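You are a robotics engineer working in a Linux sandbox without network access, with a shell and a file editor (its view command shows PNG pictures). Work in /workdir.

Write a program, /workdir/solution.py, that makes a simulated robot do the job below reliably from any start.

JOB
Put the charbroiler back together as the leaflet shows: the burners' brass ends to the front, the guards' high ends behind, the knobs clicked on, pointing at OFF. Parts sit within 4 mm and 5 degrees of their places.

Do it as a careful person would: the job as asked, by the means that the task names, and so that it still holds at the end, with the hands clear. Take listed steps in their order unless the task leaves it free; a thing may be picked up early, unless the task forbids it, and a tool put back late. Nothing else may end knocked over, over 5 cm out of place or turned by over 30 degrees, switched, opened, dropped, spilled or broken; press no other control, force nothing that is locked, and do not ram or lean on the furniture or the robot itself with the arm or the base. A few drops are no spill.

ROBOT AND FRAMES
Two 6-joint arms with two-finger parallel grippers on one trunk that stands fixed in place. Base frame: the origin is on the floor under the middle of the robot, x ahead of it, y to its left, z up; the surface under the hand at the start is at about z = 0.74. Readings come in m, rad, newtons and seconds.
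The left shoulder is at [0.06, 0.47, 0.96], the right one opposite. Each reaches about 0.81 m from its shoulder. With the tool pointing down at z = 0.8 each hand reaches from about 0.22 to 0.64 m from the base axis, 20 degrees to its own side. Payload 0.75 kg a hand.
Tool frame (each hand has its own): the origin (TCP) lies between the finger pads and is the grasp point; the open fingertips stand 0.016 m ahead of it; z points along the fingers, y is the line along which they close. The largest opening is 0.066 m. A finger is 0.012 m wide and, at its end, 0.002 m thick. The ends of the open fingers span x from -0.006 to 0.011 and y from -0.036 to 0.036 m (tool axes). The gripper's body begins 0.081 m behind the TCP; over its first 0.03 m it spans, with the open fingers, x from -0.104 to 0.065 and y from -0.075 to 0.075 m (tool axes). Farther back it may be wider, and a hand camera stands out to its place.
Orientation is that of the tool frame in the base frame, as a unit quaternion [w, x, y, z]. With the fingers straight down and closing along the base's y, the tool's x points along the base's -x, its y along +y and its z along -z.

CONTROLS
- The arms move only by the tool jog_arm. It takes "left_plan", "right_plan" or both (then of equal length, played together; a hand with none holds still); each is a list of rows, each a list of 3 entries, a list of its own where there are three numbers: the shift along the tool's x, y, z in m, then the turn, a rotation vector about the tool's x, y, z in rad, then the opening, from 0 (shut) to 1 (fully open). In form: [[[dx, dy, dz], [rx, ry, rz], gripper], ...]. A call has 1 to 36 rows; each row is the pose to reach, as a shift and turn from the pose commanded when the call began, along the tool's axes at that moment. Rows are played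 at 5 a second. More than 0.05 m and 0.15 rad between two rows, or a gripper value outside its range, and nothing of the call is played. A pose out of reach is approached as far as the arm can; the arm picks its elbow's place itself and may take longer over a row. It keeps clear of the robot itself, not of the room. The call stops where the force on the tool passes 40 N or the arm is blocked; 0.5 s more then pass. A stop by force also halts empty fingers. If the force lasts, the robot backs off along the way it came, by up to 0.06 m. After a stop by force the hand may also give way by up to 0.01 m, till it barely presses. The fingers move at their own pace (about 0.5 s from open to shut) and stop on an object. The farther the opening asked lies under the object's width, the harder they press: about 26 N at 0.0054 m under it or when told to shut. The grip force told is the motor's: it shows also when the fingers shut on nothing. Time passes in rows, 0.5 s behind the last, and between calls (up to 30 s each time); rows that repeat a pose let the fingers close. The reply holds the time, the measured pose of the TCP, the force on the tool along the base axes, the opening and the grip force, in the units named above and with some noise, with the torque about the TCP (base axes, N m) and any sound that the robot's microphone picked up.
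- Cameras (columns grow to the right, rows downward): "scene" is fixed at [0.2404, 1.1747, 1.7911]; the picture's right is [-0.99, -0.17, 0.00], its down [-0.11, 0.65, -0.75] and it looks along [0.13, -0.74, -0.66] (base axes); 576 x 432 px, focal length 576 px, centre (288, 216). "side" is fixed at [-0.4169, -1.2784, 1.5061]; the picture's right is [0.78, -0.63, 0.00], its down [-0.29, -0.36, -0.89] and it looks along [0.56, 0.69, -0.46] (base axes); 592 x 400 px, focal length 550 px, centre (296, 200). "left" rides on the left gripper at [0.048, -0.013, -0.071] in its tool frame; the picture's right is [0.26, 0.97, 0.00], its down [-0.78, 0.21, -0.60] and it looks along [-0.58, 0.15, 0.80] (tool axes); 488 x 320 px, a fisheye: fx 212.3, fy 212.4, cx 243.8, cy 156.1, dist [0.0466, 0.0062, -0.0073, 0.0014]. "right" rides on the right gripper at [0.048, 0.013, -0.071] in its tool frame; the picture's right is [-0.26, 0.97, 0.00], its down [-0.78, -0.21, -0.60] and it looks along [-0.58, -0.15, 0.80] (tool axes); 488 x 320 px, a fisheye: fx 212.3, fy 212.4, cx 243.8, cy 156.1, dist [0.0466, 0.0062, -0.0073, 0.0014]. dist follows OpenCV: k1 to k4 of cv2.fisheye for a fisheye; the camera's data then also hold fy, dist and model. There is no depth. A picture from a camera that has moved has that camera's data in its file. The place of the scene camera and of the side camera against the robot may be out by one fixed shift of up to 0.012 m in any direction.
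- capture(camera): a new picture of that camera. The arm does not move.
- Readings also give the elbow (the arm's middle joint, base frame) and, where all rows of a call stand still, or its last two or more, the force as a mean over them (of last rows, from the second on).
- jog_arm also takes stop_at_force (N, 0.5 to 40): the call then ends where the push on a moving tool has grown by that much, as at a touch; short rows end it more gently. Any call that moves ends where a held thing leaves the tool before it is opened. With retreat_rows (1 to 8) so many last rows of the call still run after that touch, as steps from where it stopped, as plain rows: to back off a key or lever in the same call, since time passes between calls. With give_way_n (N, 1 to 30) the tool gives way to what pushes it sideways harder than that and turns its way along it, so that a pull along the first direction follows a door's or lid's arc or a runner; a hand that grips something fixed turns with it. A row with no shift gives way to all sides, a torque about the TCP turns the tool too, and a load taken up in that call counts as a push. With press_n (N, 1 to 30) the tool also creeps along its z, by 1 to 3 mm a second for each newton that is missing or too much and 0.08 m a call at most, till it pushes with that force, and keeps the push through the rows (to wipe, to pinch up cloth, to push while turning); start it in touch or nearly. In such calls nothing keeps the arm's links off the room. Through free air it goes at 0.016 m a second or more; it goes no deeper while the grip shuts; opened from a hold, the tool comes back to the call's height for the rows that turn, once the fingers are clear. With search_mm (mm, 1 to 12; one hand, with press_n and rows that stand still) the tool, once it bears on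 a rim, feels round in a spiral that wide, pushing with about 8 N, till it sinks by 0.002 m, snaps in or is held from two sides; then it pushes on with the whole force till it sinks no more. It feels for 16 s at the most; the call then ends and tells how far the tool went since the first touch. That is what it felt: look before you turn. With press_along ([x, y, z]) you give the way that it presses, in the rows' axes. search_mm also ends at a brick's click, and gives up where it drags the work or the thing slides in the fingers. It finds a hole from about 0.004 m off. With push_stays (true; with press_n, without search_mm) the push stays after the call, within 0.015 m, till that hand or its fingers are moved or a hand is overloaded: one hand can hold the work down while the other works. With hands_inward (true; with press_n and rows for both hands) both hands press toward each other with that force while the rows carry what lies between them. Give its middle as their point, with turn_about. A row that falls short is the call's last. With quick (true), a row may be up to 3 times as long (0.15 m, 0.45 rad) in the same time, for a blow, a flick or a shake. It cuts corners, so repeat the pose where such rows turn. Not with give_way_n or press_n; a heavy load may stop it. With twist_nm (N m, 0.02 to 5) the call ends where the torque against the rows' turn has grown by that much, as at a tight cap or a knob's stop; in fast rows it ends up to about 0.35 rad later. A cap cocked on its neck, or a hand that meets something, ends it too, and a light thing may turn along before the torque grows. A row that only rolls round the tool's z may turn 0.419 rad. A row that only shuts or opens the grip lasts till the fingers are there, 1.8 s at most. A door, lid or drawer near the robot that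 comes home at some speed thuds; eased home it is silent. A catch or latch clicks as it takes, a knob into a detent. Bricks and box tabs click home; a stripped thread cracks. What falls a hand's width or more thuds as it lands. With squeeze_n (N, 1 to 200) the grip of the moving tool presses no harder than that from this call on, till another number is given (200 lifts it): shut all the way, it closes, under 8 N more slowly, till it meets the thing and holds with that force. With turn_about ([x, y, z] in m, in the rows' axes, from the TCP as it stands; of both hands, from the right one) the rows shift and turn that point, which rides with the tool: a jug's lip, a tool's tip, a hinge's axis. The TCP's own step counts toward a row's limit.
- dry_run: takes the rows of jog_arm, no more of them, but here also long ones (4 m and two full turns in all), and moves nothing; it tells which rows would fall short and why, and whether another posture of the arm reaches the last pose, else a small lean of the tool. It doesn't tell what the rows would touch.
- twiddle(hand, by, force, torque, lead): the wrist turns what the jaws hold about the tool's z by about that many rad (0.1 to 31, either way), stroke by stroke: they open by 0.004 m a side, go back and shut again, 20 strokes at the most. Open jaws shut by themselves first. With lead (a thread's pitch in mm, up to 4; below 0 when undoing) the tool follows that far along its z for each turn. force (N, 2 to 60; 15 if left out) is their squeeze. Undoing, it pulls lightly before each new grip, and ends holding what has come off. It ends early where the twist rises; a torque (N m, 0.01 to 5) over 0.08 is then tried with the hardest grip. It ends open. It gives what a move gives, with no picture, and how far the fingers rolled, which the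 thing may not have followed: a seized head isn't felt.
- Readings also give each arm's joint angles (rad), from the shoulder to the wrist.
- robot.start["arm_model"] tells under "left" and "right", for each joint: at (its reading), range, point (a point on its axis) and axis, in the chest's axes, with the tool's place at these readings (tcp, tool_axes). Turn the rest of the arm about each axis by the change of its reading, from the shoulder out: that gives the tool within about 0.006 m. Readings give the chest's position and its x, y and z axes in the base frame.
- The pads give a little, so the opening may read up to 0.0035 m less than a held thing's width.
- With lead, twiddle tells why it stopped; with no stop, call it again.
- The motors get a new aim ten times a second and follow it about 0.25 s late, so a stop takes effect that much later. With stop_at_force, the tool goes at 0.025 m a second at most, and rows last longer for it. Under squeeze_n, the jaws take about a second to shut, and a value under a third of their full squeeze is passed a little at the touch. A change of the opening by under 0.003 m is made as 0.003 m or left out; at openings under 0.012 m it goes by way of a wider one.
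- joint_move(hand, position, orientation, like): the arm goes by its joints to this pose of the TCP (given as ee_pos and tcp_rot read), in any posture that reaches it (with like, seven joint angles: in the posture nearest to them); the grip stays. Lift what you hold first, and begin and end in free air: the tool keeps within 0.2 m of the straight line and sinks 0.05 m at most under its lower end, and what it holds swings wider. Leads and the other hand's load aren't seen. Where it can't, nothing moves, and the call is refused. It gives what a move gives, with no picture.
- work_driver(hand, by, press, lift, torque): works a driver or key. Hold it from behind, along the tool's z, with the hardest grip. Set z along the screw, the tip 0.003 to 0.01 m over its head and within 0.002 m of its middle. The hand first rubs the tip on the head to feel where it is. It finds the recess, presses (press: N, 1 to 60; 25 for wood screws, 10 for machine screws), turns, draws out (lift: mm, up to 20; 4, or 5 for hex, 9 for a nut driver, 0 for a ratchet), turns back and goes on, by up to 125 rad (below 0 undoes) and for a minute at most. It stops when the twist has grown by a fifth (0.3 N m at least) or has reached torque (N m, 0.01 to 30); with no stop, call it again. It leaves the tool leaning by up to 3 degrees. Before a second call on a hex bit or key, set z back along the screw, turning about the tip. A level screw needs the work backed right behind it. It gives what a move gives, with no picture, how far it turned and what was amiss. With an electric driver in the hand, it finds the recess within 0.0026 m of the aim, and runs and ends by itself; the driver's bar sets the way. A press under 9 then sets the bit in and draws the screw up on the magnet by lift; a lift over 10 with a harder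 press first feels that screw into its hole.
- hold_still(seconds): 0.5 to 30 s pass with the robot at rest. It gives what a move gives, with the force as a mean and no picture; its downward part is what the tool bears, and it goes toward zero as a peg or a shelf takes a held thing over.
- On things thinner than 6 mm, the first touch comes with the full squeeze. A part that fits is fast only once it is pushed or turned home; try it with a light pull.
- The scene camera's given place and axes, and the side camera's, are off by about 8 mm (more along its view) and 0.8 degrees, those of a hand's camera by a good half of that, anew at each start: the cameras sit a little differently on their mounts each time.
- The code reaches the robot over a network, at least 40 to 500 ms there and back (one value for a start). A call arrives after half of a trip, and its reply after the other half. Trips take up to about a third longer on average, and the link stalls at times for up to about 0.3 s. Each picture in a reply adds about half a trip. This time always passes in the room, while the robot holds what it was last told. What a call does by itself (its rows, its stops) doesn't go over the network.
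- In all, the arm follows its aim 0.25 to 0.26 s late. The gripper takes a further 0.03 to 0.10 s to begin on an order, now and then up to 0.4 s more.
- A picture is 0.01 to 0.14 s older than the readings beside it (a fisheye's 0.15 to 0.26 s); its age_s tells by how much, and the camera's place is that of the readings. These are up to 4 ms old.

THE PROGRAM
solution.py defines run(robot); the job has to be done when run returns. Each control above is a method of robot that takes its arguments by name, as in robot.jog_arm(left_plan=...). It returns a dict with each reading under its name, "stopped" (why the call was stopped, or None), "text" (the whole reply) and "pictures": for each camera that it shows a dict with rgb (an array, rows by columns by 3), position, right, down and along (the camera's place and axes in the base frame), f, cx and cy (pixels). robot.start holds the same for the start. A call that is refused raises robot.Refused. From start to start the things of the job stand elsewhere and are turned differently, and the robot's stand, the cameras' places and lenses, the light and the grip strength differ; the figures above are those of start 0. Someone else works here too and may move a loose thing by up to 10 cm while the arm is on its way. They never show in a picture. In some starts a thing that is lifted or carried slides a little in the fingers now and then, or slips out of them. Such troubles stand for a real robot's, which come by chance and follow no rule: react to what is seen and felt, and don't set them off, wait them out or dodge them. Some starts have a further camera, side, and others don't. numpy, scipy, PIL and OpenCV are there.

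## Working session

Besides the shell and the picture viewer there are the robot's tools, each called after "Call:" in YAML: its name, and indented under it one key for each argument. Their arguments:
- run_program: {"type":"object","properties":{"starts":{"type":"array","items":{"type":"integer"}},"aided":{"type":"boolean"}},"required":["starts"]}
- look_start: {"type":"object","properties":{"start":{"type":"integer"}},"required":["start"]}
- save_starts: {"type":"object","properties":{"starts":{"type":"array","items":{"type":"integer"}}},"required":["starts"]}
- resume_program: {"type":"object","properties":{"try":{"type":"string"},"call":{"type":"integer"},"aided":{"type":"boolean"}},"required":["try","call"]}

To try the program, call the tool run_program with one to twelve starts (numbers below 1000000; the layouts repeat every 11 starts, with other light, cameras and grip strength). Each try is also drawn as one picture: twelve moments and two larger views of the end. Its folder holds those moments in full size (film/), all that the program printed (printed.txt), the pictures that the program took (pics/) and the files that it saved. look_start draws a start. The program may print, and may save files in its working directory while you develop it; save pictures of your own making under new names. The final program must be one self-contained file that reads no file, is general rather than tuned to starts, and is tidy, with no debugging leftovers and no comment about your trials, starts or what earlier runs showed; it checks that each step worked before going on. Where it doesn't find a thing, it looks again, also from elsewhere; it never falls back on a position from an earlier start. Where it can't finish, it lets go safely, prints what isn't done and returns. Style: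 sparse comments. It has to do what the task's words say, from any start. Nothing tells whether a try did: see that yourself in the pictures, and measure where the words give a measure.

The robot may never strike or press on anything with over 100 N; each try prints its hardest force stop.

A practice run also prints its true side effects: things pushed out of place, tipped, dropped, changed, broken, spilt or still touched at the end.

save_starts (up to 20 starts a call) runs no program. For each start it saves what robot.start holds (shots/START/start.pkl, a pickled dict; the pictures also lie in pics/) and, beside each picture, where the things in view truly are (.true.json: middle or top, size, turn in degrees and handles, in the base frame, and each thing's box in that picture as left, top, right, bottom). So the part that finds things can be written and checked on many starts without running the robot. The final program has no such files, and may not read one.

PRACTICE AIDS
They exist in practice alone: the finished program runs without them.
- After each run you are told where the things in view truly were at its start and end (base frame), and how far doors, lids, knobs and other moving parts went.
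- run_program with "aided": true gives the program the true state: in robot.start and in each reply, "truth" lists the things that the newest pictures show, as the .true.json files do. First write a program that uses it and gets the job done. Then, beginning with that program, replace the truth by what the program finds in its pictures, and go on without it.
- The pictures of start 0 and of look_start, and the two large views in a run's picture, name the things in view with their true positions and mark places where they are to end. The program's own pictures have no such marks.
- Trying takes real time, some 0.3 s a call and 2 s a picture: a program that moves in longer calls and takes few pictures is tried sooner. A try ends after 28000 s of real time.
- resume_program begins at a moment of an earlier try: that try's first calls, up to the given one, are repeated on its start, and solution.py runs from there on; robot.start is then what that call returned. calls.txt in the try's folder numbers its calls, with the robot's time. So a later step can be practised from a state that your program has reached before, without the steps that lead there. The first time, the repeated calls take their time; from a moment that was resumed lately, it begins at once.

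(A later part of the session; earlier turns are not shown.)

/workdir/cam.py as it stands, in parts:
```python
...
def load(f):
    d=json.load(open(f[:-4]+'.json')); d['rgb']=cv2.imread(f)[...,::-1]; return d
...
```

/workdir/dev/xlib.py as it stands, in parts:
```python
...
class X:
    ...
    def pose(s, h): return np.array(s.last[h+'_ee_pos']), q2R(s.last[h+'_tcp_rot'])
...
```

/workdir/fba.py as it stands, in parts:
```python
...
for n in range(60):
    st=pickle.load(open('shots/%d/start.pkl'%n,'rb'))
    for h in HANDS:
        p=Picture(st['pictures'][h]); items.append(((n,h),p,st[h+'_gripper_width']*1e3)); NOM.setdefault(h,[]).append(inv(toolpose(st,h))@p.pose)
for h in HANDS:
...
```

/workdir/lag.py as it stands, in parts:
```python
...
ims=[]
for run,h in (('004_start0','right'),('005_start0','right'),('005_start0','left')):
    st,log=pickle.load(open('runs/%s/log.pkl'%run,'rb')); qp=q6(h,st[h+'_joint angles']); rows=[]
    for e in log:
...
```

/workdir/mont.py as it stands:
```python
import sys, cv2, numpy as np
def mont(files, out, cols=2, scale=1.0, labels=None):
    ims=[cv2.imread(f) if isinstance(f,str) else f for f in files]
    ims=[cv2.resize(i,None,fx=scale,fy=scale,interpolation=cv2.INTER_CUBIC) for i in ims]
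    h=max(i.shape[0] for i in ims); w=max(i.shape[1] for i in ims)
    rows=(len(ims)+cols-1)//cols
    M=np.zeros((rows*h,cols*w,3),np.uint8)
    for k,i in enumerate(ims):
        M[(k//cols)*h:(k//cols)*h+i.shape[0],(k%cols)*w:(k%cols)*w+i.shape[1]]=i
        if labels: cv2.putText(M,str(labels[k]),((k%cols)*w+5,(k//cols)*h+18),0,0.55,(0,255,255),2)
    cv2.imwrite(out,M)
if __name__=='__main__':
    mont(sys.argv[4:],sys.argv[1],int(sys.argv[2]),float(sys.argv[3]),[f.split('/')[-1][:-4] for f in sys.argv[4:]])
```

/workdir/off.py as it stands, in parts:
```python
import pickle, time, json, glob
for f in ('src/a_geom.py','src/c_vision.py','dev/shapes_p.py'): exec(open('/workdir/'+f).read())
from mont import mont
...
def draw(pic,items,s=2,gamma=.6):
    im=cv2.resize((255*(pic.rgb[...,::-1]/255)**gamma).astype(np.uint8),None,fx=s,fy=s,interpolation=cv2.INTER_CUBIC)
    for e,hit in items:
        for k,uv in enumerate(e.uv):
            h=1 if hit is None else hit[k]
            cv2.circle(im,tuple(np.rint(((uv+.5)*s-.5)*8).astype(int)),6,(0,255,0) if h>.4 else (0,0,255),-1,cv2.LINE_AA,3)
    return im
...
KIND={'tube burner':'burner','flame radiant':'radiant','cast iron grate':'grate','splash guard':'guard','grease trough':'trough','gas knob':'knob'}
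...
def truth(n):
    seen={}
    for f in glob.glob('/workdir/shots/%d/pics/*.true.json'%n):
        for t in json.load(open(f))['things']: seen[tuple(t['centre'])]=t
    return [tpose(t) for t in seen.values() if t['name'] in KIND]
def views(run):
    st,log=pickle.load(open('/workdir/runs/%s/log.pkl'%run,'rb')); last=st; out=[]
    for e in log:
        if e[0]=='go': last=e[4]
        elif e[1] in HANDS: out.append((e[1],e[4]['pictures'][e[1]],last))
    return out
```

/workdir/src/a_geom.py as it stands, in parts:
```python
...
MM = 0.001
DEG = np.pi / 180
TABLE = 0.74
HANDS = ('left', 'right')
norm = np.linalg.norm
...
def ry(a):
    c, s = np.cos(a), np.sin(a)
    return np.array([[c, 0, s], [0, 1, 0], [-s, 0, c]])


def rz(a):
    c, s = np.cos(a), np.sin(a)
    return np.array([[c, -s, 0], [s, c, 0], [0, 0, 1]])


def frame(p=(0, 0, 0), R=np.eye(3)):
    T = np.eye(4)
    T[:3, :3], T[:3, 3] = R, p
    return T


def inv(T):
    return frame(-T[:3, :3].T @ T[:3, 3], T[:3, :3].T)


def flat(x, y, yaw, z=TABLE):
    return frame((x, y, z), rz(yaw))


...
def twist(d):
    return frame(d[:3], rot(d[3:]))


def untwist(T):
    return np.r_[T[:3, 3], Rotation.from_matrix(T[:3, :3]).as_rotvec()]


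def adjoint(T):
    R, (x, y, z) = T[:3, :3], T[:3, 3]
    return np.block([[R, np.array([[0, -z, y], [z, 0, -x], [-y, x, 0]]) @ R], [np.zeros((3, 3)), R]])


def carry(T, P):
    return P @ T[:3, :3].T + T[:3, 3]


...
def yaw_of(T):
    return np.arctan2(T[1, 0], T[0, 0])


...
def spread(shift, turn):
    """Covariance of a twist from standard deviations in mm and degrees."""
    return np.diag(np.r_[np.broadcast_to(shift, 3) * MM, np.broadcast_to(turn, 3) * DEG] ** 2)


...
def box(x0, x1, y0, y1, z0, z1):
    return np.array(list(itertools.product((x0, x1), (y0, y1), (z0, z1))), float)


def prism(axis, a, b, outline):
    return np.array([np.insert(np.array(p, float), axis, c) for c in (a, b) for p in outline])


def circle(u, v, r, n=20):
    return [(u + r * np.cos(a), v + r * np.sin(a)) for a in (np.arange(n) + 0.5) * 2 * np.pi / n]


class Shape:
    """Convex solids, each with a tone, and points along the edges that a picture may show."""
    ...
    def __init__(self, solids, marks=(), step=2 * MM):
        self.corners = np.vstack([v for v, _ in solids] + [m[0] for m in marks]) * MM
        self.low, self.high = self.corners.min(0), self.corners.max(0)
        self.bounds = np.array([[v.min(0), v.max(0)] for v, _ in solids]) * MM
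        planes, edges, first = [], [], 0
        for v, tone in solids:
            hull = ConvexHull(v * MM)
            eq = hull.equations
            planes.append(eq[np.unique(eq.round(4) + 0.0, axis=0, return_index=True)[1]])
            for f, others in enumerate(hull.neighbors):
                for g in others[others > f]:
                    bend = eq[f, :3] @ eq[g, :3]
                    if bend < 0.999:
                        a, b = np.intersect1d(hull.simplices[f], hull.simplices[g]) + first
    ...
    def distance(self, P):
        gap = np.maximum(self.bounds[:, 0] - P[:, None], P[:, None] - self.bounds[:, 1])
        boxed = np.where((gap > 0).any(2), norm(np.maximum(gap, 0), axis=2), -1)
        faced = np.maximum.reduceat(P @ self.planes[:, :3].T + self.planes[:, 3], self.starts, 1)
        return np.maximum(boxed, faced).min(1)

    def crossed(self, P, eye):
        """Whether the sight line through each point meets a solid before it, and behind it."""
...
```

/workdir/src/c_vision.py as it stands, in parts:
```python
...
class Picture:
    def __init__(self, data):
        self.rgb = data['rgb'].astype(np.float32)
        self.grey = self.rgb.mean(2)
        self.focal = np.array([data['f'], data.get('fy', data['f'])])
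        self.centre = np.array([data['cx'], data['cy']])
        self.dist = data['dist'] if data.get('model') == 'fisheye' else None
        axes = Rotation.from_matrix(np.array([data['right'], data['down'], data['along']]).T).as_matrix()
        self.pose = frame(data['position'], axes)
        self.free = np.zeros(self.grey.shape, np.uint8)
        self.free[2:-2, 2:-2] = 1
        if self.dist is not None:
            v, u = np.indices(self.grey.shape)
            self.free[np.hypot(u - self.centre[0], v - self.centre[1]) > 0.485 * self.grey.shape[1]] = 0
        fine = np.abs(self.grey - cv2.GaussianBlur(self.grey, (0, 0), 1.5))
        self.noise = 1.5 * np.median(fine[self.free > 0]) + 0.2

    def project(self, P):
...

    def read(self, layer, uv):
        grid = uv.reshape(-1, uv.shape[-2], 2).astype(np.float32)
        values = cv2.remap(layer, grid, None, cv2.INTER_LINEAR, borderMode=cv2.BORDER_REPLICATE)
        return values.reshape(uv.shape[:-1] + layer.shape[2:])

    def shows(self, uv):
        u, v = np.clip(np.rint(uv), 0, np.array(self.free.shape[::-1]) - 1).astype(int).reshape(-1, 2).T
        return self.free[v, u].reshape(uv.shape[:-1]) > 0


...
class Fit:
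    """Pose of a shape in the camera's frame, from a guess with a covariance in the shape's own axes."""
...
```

View /workdir/view/a.png

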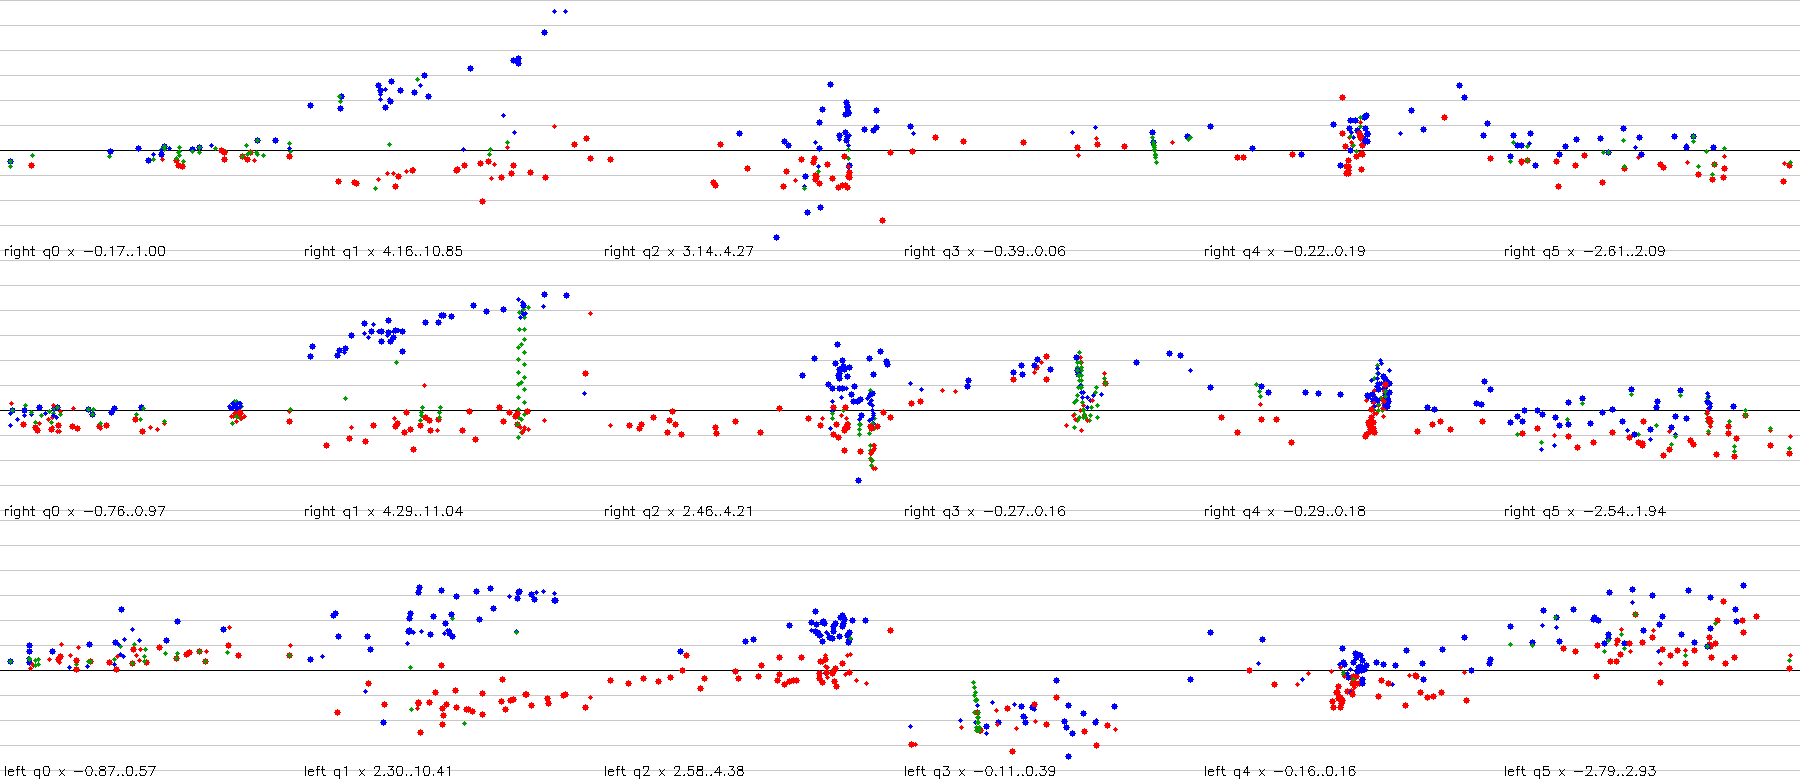

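```bash
cd /workdir; cat > src/b_shapes.py <<'E'


# ---------------------------------------------------------------- the charbroiler, its parts and the hand
# The body's frame lies on the table under the firebox with x to the back. A part's frame lies
# under its middle, with x along it (to the back when it is in place).

PITCH, INNER, OUTER, LEDGE, STEM, WALL_TOP = 100.5, 151.2, 166.4, 79.5, -232.2, 157.7
STEPS = ((85.5, 49.3), (101.8, 81.6), (113.0, 115.5), (123.9, 127.6), (135.2, 0))
SIDES = (-1, 1)


def body_shape():
    under, end, plate, panel = 12.3, 135.2, -140.9, -191.2
    solids = [box(-85.5, 85.5, -INNER, INNER, under, 29.8), box(end, 136.5, -172.7, 172.7, under, 229.8),
              box(plate, -end, -OUTER, OUTER, under, 99.8), box(panel, plate, -OUTER, OUTER, under, 59.7),
              box(-260.8, panel, -OUTER, OUTER, under, LEDGE)]
    for s in SIDES:
        solids += [box(-end, end, s * INNER, s * OUTER, under, WALL_TOP),
                   box(panel, plate, s * 102.5, s * OUTER, 59.7, LEDGE),
                   box(plate, -end, s * INNER, s * OUTER, 99.8, 169.8)]
        solids += [box(s * x, s * far, -INNER, INNER, under, z) for (x, z), (far, _) in zip(STEPS, STEPS[1:])]
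        for y, t in itertools.product((-PITCH, 0, PITCH), SIDES):
            solids += [box(s * 86.4, s * 101.8, y + t * 13.7, y + t * 21.2, 49.3, 59.7),
                       box(s * 103.5, s * 113.0, y + t * 27.8, y + t * 35.4, 81.6, 88.1)]
    solids += [prism(2, LEDGE, 90.3, circle(STEM, y, 3.5, 16)) for y in (-PITCH, 0, PITCH)]
    return Shape([(v, 'steel') for v in solids])


def patch(x0, x1, y, z):
    return np.array([(x0, -y, z), (x1, -y, z), (x1, y, z), (x0, y, z)])


def burner_shape():
    return Shape([(box(-100, -51.1, -11.3, 11.3, 0, 23), 'brass'), (box(80.9, 100, -11.3, 11.3, 0, 23), 'iron'),
                  (prism(0, -51.1, 80.9, circle(0, 12, 11.7)), 'iron')], [(patch(-88.5, -64.3, 6, 23), 'iron')])


def radiant_shape():
    return Shape([(prism(0, -111, 111, [(0, 26.9), (-26.1, 11.4), (-26.1, 0), (26.1, 0), (26.1, 11.4)]), 'copper')])


def grate_shape():
    bar = np.array([(9.8, 1.8), (20.3, 1.8), (20.3, 20.6), (18.5, 23.5), (11.6, 23.5), (9.8, 20.6)])
    solids = [prism(0, -122, 122, bar * (s, 1)) for s in SIDES] + [box(-4, 4, -9.8, 9.8, 1.2, 8)]
    return Shape([(v, 'iron') for v in solids + [box(s * 110.9, s * 122, -28.8, 28.8, 0, 10) for s in SIDES]])


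def guard_shape():
    end = 133.5
    solids = [box(-end, end, s * 12, s * 10.5, 0, 13.9) for s in SIDES] + [box(-end, end, -12, 12, 13.9, 15.4)]
    solids += [prism(1, -1.1, 1.1, [(-end, 15.4), (end, 15.4), (end, 82.2), (28.9, 82.2), (-end, 34.7)])]
    return Shape([(v, 'steel') for v in solids])


def trough_shape():
    rims = ((19.8, 0), (21.0, 40.2))
    solids = [prism(0, -97.7, 97.7, [(s * (w - k), z) for k in (0, 1) for w, z in rims]) for s in SIDES]
    solids += [prism(0, s * 97.7, s * 98.7, [(t * (w - 1), z) for t in SIDES for w, z in rims]) for s in SIDES]
    return Shape([(v, 'steel') for v in solids + [box(-97.7, 97.7, -18.8, 18.8, 0, 3)]])


def knob_shape():
    disc = np.array([(*p, z) for r, z in ((18.8, 0), (17.0, 14.9)) for p in circle(0, 0, r, 24)])
    return Shape([(disc, 'iron'), (box(-16.4, 16.4, -5.4, 5.4, 14.9, 30.6), 'iron')],
                 [(patch(1, 15.5, 1.6, 30.6), 'white')], step=MM)


def finger_solids(side, opening=0.0):
    """One finger in the tool's frame, in mm."""
    layers = ((15.0, -0.9, 9.0, 0.0, 2.1), (-40.0, -20.8, 19.8, 5.54, 26.4), (-57.5, -27.1, 19.8, 7.3, 28.0))
    wedge = np.array([(x, y, z) for z, x0, x1, y0, y1 in layers for x in (x0, x1) for y in (y0, y1)])
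    solids = wedge, prism(1, 7.8, 26.6, circle(18.1, -50.5, 9.8, 24)), box(-18.3, 22.5, 7.8, 28.5, -81, -57.5)
    return [((v + (0, opening / 2, 0)) * (1, side, 1), 'iron') for v in solids]


def thinned(P, cell):
    return P[np.unique(np.floor(P / cell).astype(int), axis=0, return_index=True)[1]]


def skin(x0, x1, y0, y1, z0, z1, step=11):
    """Points on the faces of a box, in metres."""
    axes = [np.linspace(a, b, int((b - a) / step) + 2) for a, b in ((x0, x1), (y0, y1), (z0, z1))]
    P = np.array(list(itertools.product(*axes)))
    return P[((P == (x0, y0, z0)) | (P == (x1, y1, z1))).any(1)] * MM


class Kind:
    """A sort of part: its seats on the body, and the height above them from which it is guided in."""

    def __init__(self, name, shape, seats, guide, reversible):
        self.name, self.shape, self.guide = name, shape, guide * MM
        self.seats = [frame(np.array(p) * MM, rz(yaw * DEG)) for *p, yaw in seats]
        self.turns = [frame(R=rz(a)) for a in ((0, np.pi) if reversible else (0,))]
        self.points = thinned(shape.P, 7 * MM)
        self.length = shape.high[0]


BODY = body_shape()
BURNER = Kind('burner', burner_shape(), [(0, y, 49.3, 0) for y in (-PITCH, 0, PITCH)], 33, False)
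RADIANT = Kind('radiant', radiant_shape(), [(0, y, 81.6, 0) for y in (-PITCH, 0, PITCH)], 35, True)
GRATE = Kind('grate', grate_shape(), [(0, y, 115.5, 0) for y in (-121, 121, -61, 61, 0)], 13, True)
GUARD = Kind('guard', guard_shape(), [(0, s * 158.8, WALL_TOP - 13.9, 0) for s in SIDES], 15, False)
TROUGH = Kind('trough', trough_shape(), [(-166, 0, 59.7, 90)], 21, True)
KNOB = Kind('knob', knob_shape(), [(STEM, y, LEDGE, 0) for y in (-PITCH, 0, PITCH)], 12, False)
KINDS = BURNER, RADIANT, GRATE, GUARD, TROUGH, KNOB

FULL_OPENING = 0.066
FINGERTIP = np.array([4, 0, 15]) * MM
OPEN_FINGERS = Shape(finger_solids(-1, 66) + finger_solids(1, 66), step=0.5 * MM)
FINGER = Shape(finger_solids(1))
FINGER_POINTS = thinned(FINGER.P, 5 * MM)
PALM_POINTS = thinned(np.vstack([skin(-30, 30, -75, 75, -115, -81), skin(-104, -30, -23, 23, -145, -100),
                                 skin(35, 65, -30, 30, -95, -65), skin(-38, 38, -38, 38, -200, -115, 25)]), 9 * MM)


def fingers_at(opening, points=FINGER_POINTS):
    return [(points + (0, opening / 2, 0)) * (1, s, 1) for s in SIDES]
E
cat > src/d_search.py <<'E'


# ---------------------------------------------------------------- searching the table

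class Overhead:
    """Pictures laid onto level planes, where edges at a plane's height agree from all views."""

    def __init__(self, views, x, y, cell=2 * MM):
        self.views, self.cell, self.levels = views, cell, {}
        self.x, self.y = np.arange(*x, cell), np.arange(*y, cell)
        self.grid = np.stack(np.meshgrid(self.x, self.y, [0.0], indexing='ij'), -1)[:, :, 0].astype(np.float32)

    def level(self, z):
        """Edge direction (doubled angle, two layers), darkness and warmth of colour at a height."""
        key = int(round(z / (1.5 * self.cell)))
        if key not in self.levels:
            total, count = np.zeros((4,) + self.grid.shape[:2], np.float32), 1e-3
            for pic, camera in self.views:
                X = carry(inv(camera).astype(np.float32), self.grid + np.float32([0, 0, key * 1.5 * self.cell]))
                uv = pic.project(X)
                seen = cv2.erode(pic.shows(uv).astype(np.uint8), np.ones((3, 3), np.uint8)) * (X[..., 2] > 0)
                weight = (seen / (1 + (norm(X, axis=2) / pic.focal[0] / self.cell) ** 3)).astype(np.float32)
                grey, dark, warm = np.moveaxis(pic.read(pic.tones(), uv), 2, 0)
                gx, gy = np.gradient(grey)
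                layers = [gx * gx - gy * gy, 2 * gx * gy, gx * gx + gy * gy]
                a, b, power = (cv2.GaussianBlur(v, (0, 0), 0.7) for v in layers)
                scale = power + 0.012 ** 2 + 0.3 * cv2.GaussianBlur(power, (0, 0), 2)
                total += np.array([a / scale, b / scale, dark, warm]) * weight
                count = count + weight
            self.levels[key] = total / (count + 0.1)
        return self.levels[key]

    def scores(self, pattern, yaw, base):
        total = np.zeros(self.grid.shape[:2], np.float32)
        rows, columns = total.shape
        layers = {}
        for (x, y, z), angle, layer, weight in pattern:
            level = self.level(base + z)
            key = id(level), angle, layer
            if key not in layers:
                turn = np.float32(2 * (angle + yaw))
                layers[key] = level[layer] if layer else level[0] * np.cos(turn) + level[1] * np.sin(turn)
            i, j = np.rint((rz(yaw) @ (x, y, 0))[:2] / self.cell).astype(int)
            if abs(i) < rows and abs(j) < columns:
                total[max(-i, 0):rows - max(i, 0), max(-j, 0):columns - max(j, 0)] += (
                    weight * layers[key][max(i, 0):rows + min(i, 0), max(j, 0):columns + min(j, 0)])
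        return total

    def find(self, shape, yaws, count, base=TABLE):
        """The likeliest level poses of a shape, best first."""
        pattern, found = top_pattern(shape), []
        for yaw in yaws:
            score = self.scores(pattern, yaw, base)
            peaks = np.flatnonzero(score == cv2.dilate(score, np.ones((9, 9), np.uint8)))
            for k in peaks[np.argsort(-score.flat[peaks])[:count]]:
                found.append((score.flat[k], flat(*self.grid.reshape(-1, 3)[k, :2], yaw, base)))
        ends, best = np.array([shape.low, shape.high]) * (1, 0, 0), []
        for score, T in sorted(found, key=lambda f: -f[0]):
            if all(norm(carry(T, ends) - carry(other, ends), axis=1).max() > 0.022 for _, other in best):
                best.append((score, T))
            if len(best) == count:
                break
        return best


def top_pattern(shape):
    """What marks a shape from above: (point, direction across the edge, layer, weight)."""
    rng = np.random.default_rng(0)
    P = shape.P + shape.out * 0.4 * MM
    open_above = ~shape.crossed(P, np.array([0.01, 0.01, 5.0]))[0]
    level = (np.abs(shape.T[:, 2]) < 0.5) & open_above & (shape.kind != shape.ROUND)
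    across = np.round(np.arctan2(shape.T[:, 0], -shape.T[:, 1]) % np.pi, 2)
    pattern = []
    for ends, share in ((False, 0.7), (True, 0.3)):
        i = np.flatnonzero(level & ((np.abs(shape.T[:, 1]) > 0.7) == ends))
        i = rng.permutation(i)[:int(110 * share)]
        pattern += [(shape.P[k], across[k], 0, share / len(i)) for k in i]
    middle = min(shape.high[2] / 2, 0.012)
    spots = rng.uniform(shape.low - 0.014, shape.high + 0.014, (4000, 3))
    spots[:, 2] = middle
    inside = np.maximum.reduceat(spots @ shape.planes[:, :3].T + shape.planes[:, 3], shape.starts, 1) < -2 * MM
    beside = spots[np.abs(shape.distance(spots) - 0.011) < 0.003][:24]
    for layer, tones in ((2, ('iron',)), (3, ('brass', 'copper'))):
        within = spots[inside[:, np.isin(shape.tones, tones)].any(1)][:24]
        if len(within):
            pattern += [(p, 0, layer, 0.6 / len(within)) for p in within]
            pattern += [(p, 0, layer, -0.5 / len(beside)) for p in beside]
    return pattern
E
python - <<'E'
s=open('/workdir/src/a_geom.py').read()
s=s.replace("        planes, edges, first = [], [], 0\n","        self.tones = [tone for _, tone in solids]\n        planes, edges, first = [], [], 0\n")
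open('/workdir/src/a_geom.py','w').write(s)
s=open('/workdir/src/c_vision.py').read()
s=s.replace("""    def read(self, layer, uv):""","""    def tones(self):
        \"\"\"Per pixel: log brightness, and how dark and how warm it is beside the pale table.\"\"\"
        if self.layers is None:
            smooth = cv2.GaussianBlur(self.rgb, (0, 0), 0.7) + 4
            grey = smooth.mean(2)
            hue = (smooth[..., 0] - smooth[..., 2]) / grey
            seen = self.free > 0
            pale = np.percentile(grey[seen], 70)
            neutral = np.median(hue[seen & (grey > pale)])
            dark = np.clip((0.6 - grey / pale) / 0.25, 0, 1)
            warm = np.clip((hue - neutral - 0.08) / 0.15, 0, 1) * np.clip((grey / pale - 0.2) / 0.1, 0, 1)
            self.layers = np.dstack([np.log(grey), dark * (1 - warm), warm]).astype(np.float32)
        return self.layers

    def hide(self, P, margin):
        \"\"\"Takes what lies behind points (in the camera's frame) out of the picture.\"\"\"
        outline = cv2.convexHull(np.clip(self.project(P), -2000, 2000).astype(np.int32))
        cv2.fillConvexPoly(self.free, outline, 0)
        cv2.polylines(self.free, [outline], True, 0, 2 * margin)

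    def read(self, layer, uv):""").replace("        self.noise = 1.5","        self.layers = None\n        self.noise = 1.5")
open('/workdir/src/c_vision.py','w').write(s)
s=open('/workdir/off.py').read()
s=s.replace("('src/a_geom.py','src/c_vision.py','dev/shapes_p.py')","sorted(glob.glob('/workdir/src/*.py'))").replace("open('/workdir/'+f)","open(f)").replace("exec(open(f).read())","exec(compile(open(f).read(),f,'exec'))").replace('KIND={','KNAME={').replace("KIND[","KNAME[").replace("in KIND]","in KNAME]")
open('/workdir/off.py','w').write(s)
E
cat > t2.py <<'E'
t0=__import__('time').time()
exec(open('off.py').read()); print('load',time.time()-t0,len(PALM_POINTS),len(FINGER_POINTS),[len(k.points) for k in KINDS])
ims=[]; out={}
for n in range(60):
    st=pickle.load(open('shots/%d/start.pkl'%n,'rb')); t=time.time()
    pic=Picture(st['pictures']['scene'])
    o=Overhead([(pic,pic.pose)],(.1,.95),(-.55,.5),4*MM)
    c=o.find(BODY,np.arange(-20,21,2)*DEG,4); t1=time.time()-t
    fs=[]
    for sc,T in c:
        f=Fit(pic,BODY,inv(pic.pose)@T,spread((12,12,12),(1,1,2.5))); fs.append(f)
    k=int(np.argmax([f.merit for f in fs])); f=fs[k]; B=pic.pose@f.pose; out.setdefault(n%11,[]).append(np.r_[B[:3,3],yaw_of(B)/DEG,k,f.support,sorted(g.support for g in fs)[-2]])
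    if n<6: ims.append(draw(pic,[(f.edges,f.hit)],1))
print(t1,time.time()-t)
for k,v in out.items(): v=np.array(v); print(k,np.median(v,0),'spread',abs(v-np.median(v,0)).max(0)[:4],'k',v[:,4],'minsup %.2f'%v[:,5].min())
mont(ims,'view/a.png',3)
E
python t2.py
```

```text
load 0.681492805480957 662 174 [268, 186, 504, 434, 212, 84]
0.4344754219055176 1.31961989402771
0 [ 0.514 -0.123  0.749 -0.27   0.     0.45   0.434] spread [0.023 0.023 0.023 1.29 ] k [0. 0. 0. 0. 0. 0.] minsup 0.43
1 [ 0.507 -0.072  0.74  -0.235  0.     0.445  0.27 ] spread [ 0.017  0.29   0.012 16.911] k [0. 0. 0. 0. 2. 0.] minsup 0.28
2 [ 0.57  -0.023  0.75  -0.041  0.     0.472  0.454] spread [0.037 0.031 0.012 1.016] k [0. 0. 0. 0. 0. 1.] minsup 0.43
3 [ 0.519 -0.011  0.736  0.292  0.     0.477  0.476] spread [0.151 0.282 0.013 5.969] k [0. 0. 0. 0. 1. 0.] minsup 0.27
4 [ 0.584 -0.056  0.746  0.074  0.     0.457  0.457] spread [ 0.092  0.315  0.017 13.549] k [0. 0. 0. 2. 3. 0.] minsup 0.20
5 [ 0.509  0.025  0.742 -0.061  0.     0.478  0.477] spread [0.023 0.292 0.011 5.245] k [0. 0. 1. 0. 0.] minsup 0.24
6 [ 0.529 -0.003  0.75   0.116  0.     0.472  0.253] spread [ 0.149  0.276  0.016 14.729] k [0. 0. 0. 1. 0.] minsup 0.25
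7 [ 0.575 -0.119  0.74   0.048  2.     0.471  0.453] spread [0.08  0.35  0.009 0.815] k [1. 0. 3. 2. 3.] minsup 0.22
8 [0.567 0.035 0.737 0.457 0.    0.455 0.264] spread [ 0.027  0.045  0.014 11.967] k [0. 0. 0. 2. 0.] minsup 0.25
9 [ 0.524  0.037  0.763 -0.198  0.     0.463  0.224] spread [0.016 0.034 0.023 0.441] k [0. 0. 0. 0. 0.] minsup 0.42
10 [ 0.516 -0.005  0.752  0.333  0.     0.464  0.288] spread [0.022 0.288 0.025 0.606] k [3. 0. 0. 0. 0.] minsup 0.21
```

View /workdir/view/a.png

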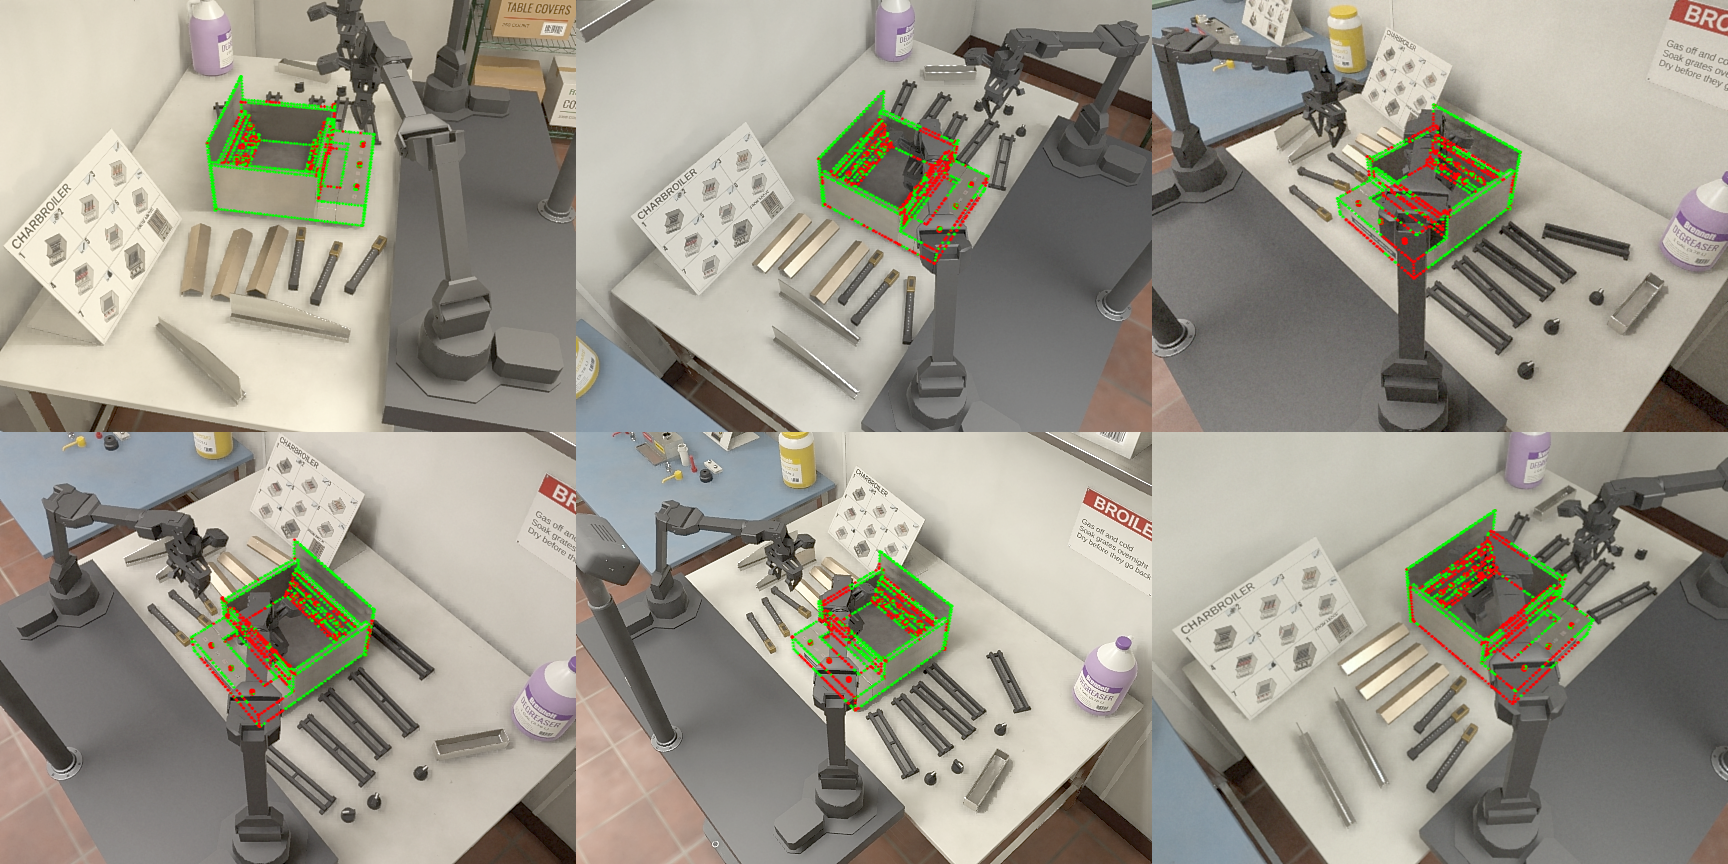

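```bash
cd /workdir; python - <<'E'
import pickle,numpy as np
np.set_printoptions(precision=3,suppress=True,linewidth=150)
R=[pickle.load(open('shots/%d/start.pkl'%n,'rb')) for n in range(60)]
for h in('left','right'):
    for k in('_ee_pos','_tcp_rot'):
        a=np.array([r[h+k] for r in R]); print(h,k,a.min(0),a.max(0))
print([n for n,r in enumerate(R) if 'side' not in r['pictures']]); print(R[1]['pictures']['left']['position'],R[1]['pictures']['left']['right'],R[1]['left_ee_pos'],R[1]['left_tcp_rot'])
print(np.array([r['chest position'] for r in R]).std(0), np.array([r['arm_model']['left']['joints'][0]['point'] if 'joints' in r['arm_model']['left'] else 0 for r in R]).std(0))
exec(open('off.py').read())
V=views('005_start0')
for h in HANDS:
    M=np.array([inv(frame(r[h+'_ee_pos'],Rotation.from_quat(np.roll(r[h+'_tcp_rot'],-1)).as_matrix()))@Picture(d).pose for hh,d,r in V if hh==h])
    print(h,M[:,:3,3].mean(0)*1e3,M[:,:3,3].std(0)*1e3,Rotation.from_matrix(M[:,:3,:3]).mean().as_rotvec().round(5).tolist())
E
```

```text
left _ee_pos [0.261 0.021 0.998] [0.411 0.239 1.111]
left _tcp_rot [-0.006  0.     1.     0.003] [-0.001  0.002  1.     0.007]
right _ee_pos [ 0.264 -0.339  1.   ] [ 0.406 -0.081  1.122]
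right _tcp_rot [-0.005 -0.002  1.    -0.006] [-0.002  0.     1.     0.   ]
[]
[0.301 0.05  1.093] [-0.253  0.967  0.015] [0.3479, 0.0639, 1.0216] [-0.005, 0.002, 1.0, 0.006]
[0. 0. 0.] 0.0
left [ 48.301 -12.833 -71.042] [0.466 0.604 0.127] [-0.54334, -0.41992, 1.2654]
right [ 48.217  12.805 -70.253] [0.369 0.343 0.148] [-0.44811, -0.58321, 1.76055]
```

```bash
cd /workdir; cat > t.py <<'E'
exec(open('off.py').read())
SHO={'left':np.array([.06,.47,.96]),'right':np.array([.06,-.47,.96])}
MIR={'left':np.array([-1,1,1,-1,1,-1.]),'right':np.ones(6)}
L1,A1,L2,L3=.3059,.196,.3,.1997
def chain(h,q):
    B=rz(q[0]); F=B@ry(q[1]+q[2]); G=F@rz(q[3]); R=G@ry(q[4])@rz(q[5])
    s=SHO[h]; e=s+B@ry(q[1]+A1)[:,2]*L1; w=e+F[:,2]*L2
    return frame(w+R[:,2]*L3,R)
R=[pickle.load(open('shots/%d/start.pkl'%n,'rb')) for n in range(60)]
print(repr(R[1]['pictures']['left']['position'].tolist()),R[1]['pictures']['left']['right'].tolist())
for h in HANDS:
  for name,V in (('start',[(h,r['pictures'][h],r) for r in R]),('tour',views('005_start0')+views('004_start0')[9:])):
    V=[v for v in V if v[0]==h]
    F=[chain(h,np.array(r[h+'_joint angles'])[[0,1,3,4,5,6]]*MIR[h]) for _,d,r in V]
    T=[frame(r[h+'_ee_pos'],Rotation.from_quat(np.roll(r[h+'_tcp_rot'],-1)).as_matrix()) for _,d,r in V]
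    a=np.array([untwist(inv(f)@t) for f,t in zip(F,T)])*1e3; b=np.array([(inv(f)@Picture(v[1]).pose)[:3,3] for f,v in zip(F,V)])*1e3
    c=np.array([(inv(f)@Picture(v[1]).pose)[:3,3] for f,v in zip(T,V)])*1e3
    print(h,name,'tcp-fk',a.mean(0).round(2),a.std(0).round(2),'cam in fk',b.mean(0).round(2),b.std(0).round(2))
    if name=='tour': print(np.c_[c[:12],[v[2][h+'_gripper_width'] for v in V[:12]]].T.round(2))
E
python t.py
```

```text
[0.3012, 0.0503, 1.093] [-0.253, 0.9673, 0.0155]
left start tcp-fk [-0.05  0.    0.05  0.36 -1.1  -0.64] [0.25 0.21 0.33 0.98 1.01 0.94] cam in fk [ 47.99 -12.81 -71.  ] [0.6  0.52 0.44]
left tour tcp-fk [-0.11 -0.01 -0.02 -0.15 -0.61 -0.72] [0.23 0.28 0.25 1.12 1.03 1.08] cam in fk [ 48.22 -12.89 -71.03] [0.54 0.6  0.25]
[[ 49.03  48.84  48.98  48.45  48.41  47.95  47.78  47.26  48.79  48.85  48.41  48.15]
 [-12.22 -12.71 -12.62 -13.56 -13.26 -11.98 -12.44 -12.72 -12.59 -12.49 -13.23 -13.16]
 [-71.06 -71.18 -70.95 -70.98 -71.04 -70.75 -71.23 -71.22 -71.03 -71.16 -71.16 -70.83]
 [  0.07   0.07   0.07   0.07   0.07   0.07   0.07   0.07   0.07   0.07   0.07   0.07]]
right start tcp-fk [-0.04 -0.07  0.08 -0.26 -0.85  0.88] [0.25 0.28 0.3  1.02 1.45 1.04] cam in fk [ 48.07  12.68 -70.17] [0.37 0.39 0.31]
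right tour tcp-fk [ 0.02 -0.03  0.03  0.15 -0.7   0.8 ] [0.25 0.28 0.31 1.18 0.99 1.  ] cam in fk [ 48.26  12.85 -70.16] [0.43 0.35 0.36]
[[ 48.71  48.43  48.66  47.73  48.36  48.2   47.4   48.58  47.91  48.45  48.13  47.62]
 [ 12.86  12.72  12.57  13.24  13.21  12.3   13.03  12.92  13.31  13.2   12.16  12.29]
 [-70.29 -70.21 -70.35 -70.16 -70.15 -70.36 -70.35 -70.22 -70.21 -70.43 -70.16 -70.1 ]
 [  0.07   0.07   0.07   0.07   0.07   0.07   0.07   0.07   0.07   0.07   0.07   0.07]]
```

```bash
cd /workdir; cat > src/e_arm.py <<'E'


# ---------------------------------------------------------------- the arms

UPPER_ARM, ELBOW_SET, FOREARM, HAND = 0.3059, 0.196, 0.3, 0.1997
LOWEST = np.array([-2.0, -1.2, ELBOW_SET + 0.26, -2.9, 0.3, -2.95])
HIGHEST = np.array([2.0, 1.17, 2.9, 2.9, 2.13, 2.95])
DOWN = np.diag([-1.0, 1.0, -1.0])
CAMERA_MOUNT = {'left': frame((0.048, -0.0128, -0.071), rot((-0.5433, -0.4199, 1.2654))),
                'right': frame((0.048, 0.0128, -0.0702), rot((-0.4481, -0.5832, 1.7606)))}


def chain(q):
    """Tool pose from the shoulder, the elbow and wrist, and the tool's twist per joint."""
    turned = rz(q[0])
    fore = turned @ ry(q[1] + q[2])
    rolled = fore @ rz(q[3])
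    R = rolled @ ry(q[4]) @ rz(q[5])
    elbow = turned @ ry(q[1] + ELBOW_SET)[:, 2] * UPPER_ARM
    wrist = elbow + fore[:, 2] * FOREARM
    axes = np.array([(0, 0, 1), turned[:, 1], turned[:, 1], fore[:, 2], rolled[:, 1], R[:, 2]])
    return frame(wrist + R[:, 2] * HAND, R), np.array([elbow, wrist]), axes


def jacobian(q):
    T, (elbow, wrist), axes = chain(q)
    levers = T[:3, 3] - np.array([0 * elbow, 0 * elbow, elbow, wrist, wrist, wrist])
    return np.c_[np.cross(axes, levers) @ T[:3, :3], axes @ T[:3, :3]].T


def unchain(T):
    """Joint angles for tool poses from the shoulder; beyond reach the elbow comes out straight."""
    x, y, z = np.moveaxis(T[..., :3, 3] - T[..., :3, 2] * HAND, -1, 0)
    pan, r = np.arctan2(y, x), np.hypot(x, y)
    bend = np.arccos(np.clip((r * r + z * z - UPPER_ARM ** 2 - FOREARM ** 2) / (2 * UPPER_ARM * FOREARM), -1, 1))
    lift = np.arctan2(r, z) - np.arctan2(FOREARM * np.sin(bend), UPPER_ARM + FOREARM * np.cos(bend))
    c, s, cf, sf = np.cos(pan), np.sin(pan), np.cos(lift + bend), np.sin(lift + bend)
    rows = np.array([[c * cf, s * cf, -sf], [-s, c, 0 * c], [c * sf, s * sf, cf]])
    W = np.moveaxis(rows, (0, 1), (-2, -1)) @ T[..., :3, :3]
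    return np.stack([pan, lift - ELBOW_SET, bend + ELBOW_SET, np.arctan2(W[..., 1, 2], W[..., 0, 2]),
                     np.arccos(np.clip(W[..., 2, 2], -1, 1)), np.arctan2(W[..., 2, 1], -W[..., 2, 0])], -1)


def allowed(q):
    return ((q > LOWEST) & (q < HIGHEST)).all(-1)


class Play:
    """How far the joints rest from their command: sag, and friction against the last motion."""

    def __init__(self):
        self.values = 1e-3 * np.array([[0, 0, 3, 0], [9, 33, 21, 20], [2, 0, 9, 0],
                                       [0, 0, 3.5, 0], [2, 0, 4.5, 0], [0, 0, 5, 0]])
        doubt = 1e-3 * np.array([[5, 8, 1.5, 2], [8, 15, 5, 8], [8, 20, 3, 4], [6, 8, 2, 2], [6, 8, 2, 2], [6, 5, 2, 2]])
        self.cov = np.array([np.diag(d ** 2) for d in doubt])
        self.side = np.zeros(6)

    @staticmethod
    def terms(q, side):
        far = UPPER_ARM * np.sin(q[1] + ELBOW_SET) + FOREARM * np.sin(q[1] + q[2]) - 0.45
        return np.c_[np.ones(6), np.full(6, far), -side, -side * far]

    def command(self, q, side):
        return q - (self.terms(q, side) * self.values).sum(1)

    def unsettle(self, amount):
        self.cov[:, 0, 0] += np.square(amount)

    def learn(self, q, command, moved):
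        h = self.terms(q, self.side)
        gain = np.einsum('jab,jb->ja', self.cov, h) * (moved & (np.abs(self.side) == 1))[:, None]
        total = (gain * h).sum(1) + 1.3e-3 ** 2
        self.values += gain * ((q - command - (h * self.values).sum(1)) / total)[:, None]
        self.cov -= gain[:, :, None] * gain[:, None] / total[:, None, None]


class Arm:
    """One arm. q holds joint readings; tool and camera give where these truly put the hand."""
    DOUBT = np.r_[20 * MM, 20 * MM, 5 * MM, np.array([0.4, 0.4, 2, 0.8, 0.8, 2.5, 2.5, 2.5]) * DEG,
                  np.full(3, 1.2 * MM), np.full(3, 0.2 * DEG)]
    SCATTER = spread(0.6, 0.17)

    def __init__(self, robot, hand):
        self.robot, self.hand = robot, hand
        self.side = 1 if hand == 'left' else -1
        self.shoulder = np.array([0.06, 0.47 * self.side, 0.96])
        self.mount, self.mount_cov = CAMERA_MOUNT[hand], spread((3, 3, 5.5), 0.35)
        self.errors, self.cov, self.sights = np.zeros(17), np.diag(self.DOUBT ** 2), []
        self.local = np.zeros(6)
        self.play = Play()
        self.part, self.grip = None, 1.0
        self.read(robot.start)
        self.command = frame(self.reading[:3, 3] + (0, 0, 2 * MM), DOWN)
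        if norm(untwist(inv(self.reading) @ self.command)[3:]) > 2 * DEG:
            self.command = self.reading

    def read(self, reply):
        value = lambda name: np.array(reply[f'{self.hand}_{name}'], float)
        turn = Rotation.from_quat(np.roll(value('tcp_rot'), -1)).as_matrix()
        self.reading = frame(value('ee_pos') - self.shoulder, turn)
        q = value('joint angles')[[0, 1, 3, 4, 5, 6]] * (-self.side, 1, 1, -self.side, 1, -self.side)
        J, miss = jacobian(q)[:3], (inv(chain(q)[0]) @ self.reading)[:3, 3]
        self.q = q + J.T @ np.linalg.solve(J @ J.T + 0.1 * np.eye(3), miss)
        self.opening, self.force = float(value('gripper_width')), value('wrist_force')

    # where the hand truly is

    def base(self, errors):
        return frame(self.shoulder + errors[:3], rot((errors[3], errors[4], 0)))

    def modelled(self, q, errors):
        return self.base(errors) @ chain(q + errors[5:11])[0] @ self.mount @ twist(errors[11:])

    def slopes(self, q, errors):
        camera = self.modelled(q, errors)
        from_base = adjoint(inv(camera) @ self.base(errors))[:, :5]
        return np.c_[from_base, adjoint(inv(self.mount)) @ jacobian(q + errors[5:11]), np.eye(6)]

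    def camera(self, q=None):
        return self.modelled(self.q if q is None else q, self.errors) @ twist(self.local)

    def tool(self, q=None):
        return self.camera(q) @ inv(self.mount)

    def joints(self, tools):
        end = self.mount @ twist(self.errors[11:]) @ twist(self.local) @ inv(self.mount)
        return unchain(inv(self.base(self.errors)) @ tools @ inv(end)) - self.errors[5:11]

    def links(self, q):
        """Elbow and wrist."""
        return carry(self.base(self.errors), chain(q + self.errors[5:11])[1])

    def camera_cov(self):
        H = self.slopes(self.q, self.errors)
        return H @ self.cov @ H.T + self.SCATTER

    def calibrate(self, camera, info):
        """Takes in where a picture of the body has shown the camera to be."""
        noise = np.linalg.inv(info + np.linalg.inv(spread(100, 30)))
        self.sights.append((self.q, camera, np.linalg.inv(noise + self.SCATTER)))
        for _ in range(3):
            H, g = np.diag(self.DOUBT ** -2), -self.errors / self.DOUBT ** 2
            for q, seen, weight in self.sights:
                miss, J = untwist(inv(self.modelled(q, self.errors)) @ seen), self.slopes(q, self.errors)
                trust = 1 / (1 + miss @ weight @ miss / 25)
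                H, g = H + trust * J.T @ weight @ J, g + trust * J.T @ weight @ miss
            self.cov = np.linalg.inv(H)
            self.errors = self.errors + self.cov @ g
        self.local = 0.85 * self.SCATTER @ weight @ miss

    # moving

    def follow(self, path, grip=None, pace=35 * MM, rest=0, **options):
        """Takes the joints through the given angles; False if the arm was stopped on the way."""
        self.grip = self.grip if grip is None else float(np.clip(grip, 0, 1))
        commands, q, side = [], self.q, self.play.side
        moved, travel = np.zeros(6, bool), 0.0
        for goal in path:
            step = goal - q
            turned = np.clip(side + step / 1e-3, -1, 1)
            if pace < 20 * MM and np.abs(turned - side)[:3].max() > 1:
                commands.append(self.play.command(q, turned))
            parts = int(np.ceil(self.stride(q, goal) / pace - 0.1)) or 1
            commands += [self.play.command(q + step * k / parts, turned) for k in range(1, parts + 1)]
            q, side, moved, travel = goal, turned, moved | (np.abs(step) > 1.5e-3), travel + norm(step)
        rows, last = [], unchain(self.command)
        for command in commands:
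            command[2] = max(command[2], ELBOW_SET + 0.13)
            parts = int(self.stride(last, command) / (45 * MM)) + 1
            rows += [chain(last + (command - last) * k / parts)[0] for k in range(1, parts + 1)]
            last = command
        rows += [rows[-1] if rows else self.command] * rest
        self.play.side = side
        self.play.unsettle(np.array([1, 1.5, 1.5, 1, 1, 1]) * (1.5e-3 + 3e-3 * min(travel, 2)) * moved)
        self.local = self.local * np.exp(-travel ** 2)
        while rows:
            reply, rows = self.send(rows[:36], **options), rows[36:]
            if reply['stopped'] or 'out of reach' in reply['text']:
                self.command, self.play.side = self.reading, np.zeros(6)
                self.play.unsettle(np.array([5, 15, 10, 5, 5, 5]) * 1e-3)
                return False
        self.moved = moved
        return True

    def send(self, poses, **options):
        steps = [untwist(inv(self.command) @ T).tolist() for T in poses]
        reply = self.robot.jog_arm(**{self.hand + '_plan': [[s[:3], s[3:], self.grip] for s in steps]}, **options)
        self.command = poses[-1]
        self.read(reply)
        return reply

    @staticmethod
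    def stride(a, b):
        """Length of a move, with turns counted as the way of a point 0.31 m out."""
        step = np.abs(b - a)
        shift = max(norm((jacobian(q) @ (b - a))[:3]) for q in (a, (a + b) / 2, b))
        turn = max(norm((jacobian(q) @ (b - a))[3:]) for q in (a, (a + b) / 2, b))
        return max(shift, 0.31 * turn, 0.2 * step.max())

    def move(self, path, grip=None, pace=35 * MM, rest=0):
        """A move in free air, from which the arm learns its play."""
        if not self.follow(path, grip, pace, rest):
            return False
        self.play.learn(self.q, unchain(self.command), self.moved)
        return True
E
cat > build.sh <<'E'
#!/bin/bash
# usage: build.sh [extra files appended for experiments]
cd /workdir; cat src/*.py "$@" > solution.py; python -c "import ast;ast.parse(open('solution.py').read())"; wc -l solution.py
E
chmod +x build.sh; cat > dev/e4.py <<'E'


import pickle
np.set_printoptions(precision=1, suppress=True, linewidth=200)
def pose(arm, x, y, z, yaw, pitch):
    return frame((x, y * arm.side, z), rz(yaw * DEG * arm.side) @ ry(-pitch * DEG) @ DOWN)
VIEWS = [(.36, .16, 1.08, -65, 10), (.27, .33, 1.06, 0, 0), (.44, .30, 1.06, -15, 5), (.60, .36, 1.06, -10, 22), (.48, .58, 1.06, 10, 10), (.30, .58, 1.06, 0, 0)]
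def run(robot):
    log = []; arms = [Arm(robot, h) for h in HANDS]
    for a in arms: log.append((a.hand, a.q, robot.start['pictures'][a.hand]))
    for a in arms:
        for v in VIEWS:
            q = a.joints(pose(a, *v)); ok = a.move([q], rest=1); e0 = (a.q - q) * 1e3
            if v in VIEWS[1:4:2]:
                for k in range(2):
                    a.move([q], pace=8 * MM); print('   again', (a.q - q) * 1e3, untwist(inv(a.tool(q)) @ a.tool())[:3] * 1e3)
            print(a.hand, allowed(q), ok, e0)
            log.append((a.hand, a.q, robot.capture(camera=a.hand)['pictures'][a.hand]))
    log.append(('scene', None, robot.capture(camera='scene')['pictures']['scene']))
    pickle.dump(({k: v for k, v in robot.start.items()}, log), open('log.pkl', 'wb'))
    print(arms[0].play.values.T * 1e3, arms[1].play.values.T * 1e3)
E
./build.sh dev/e4.py
```

```text
812 solution.py
```

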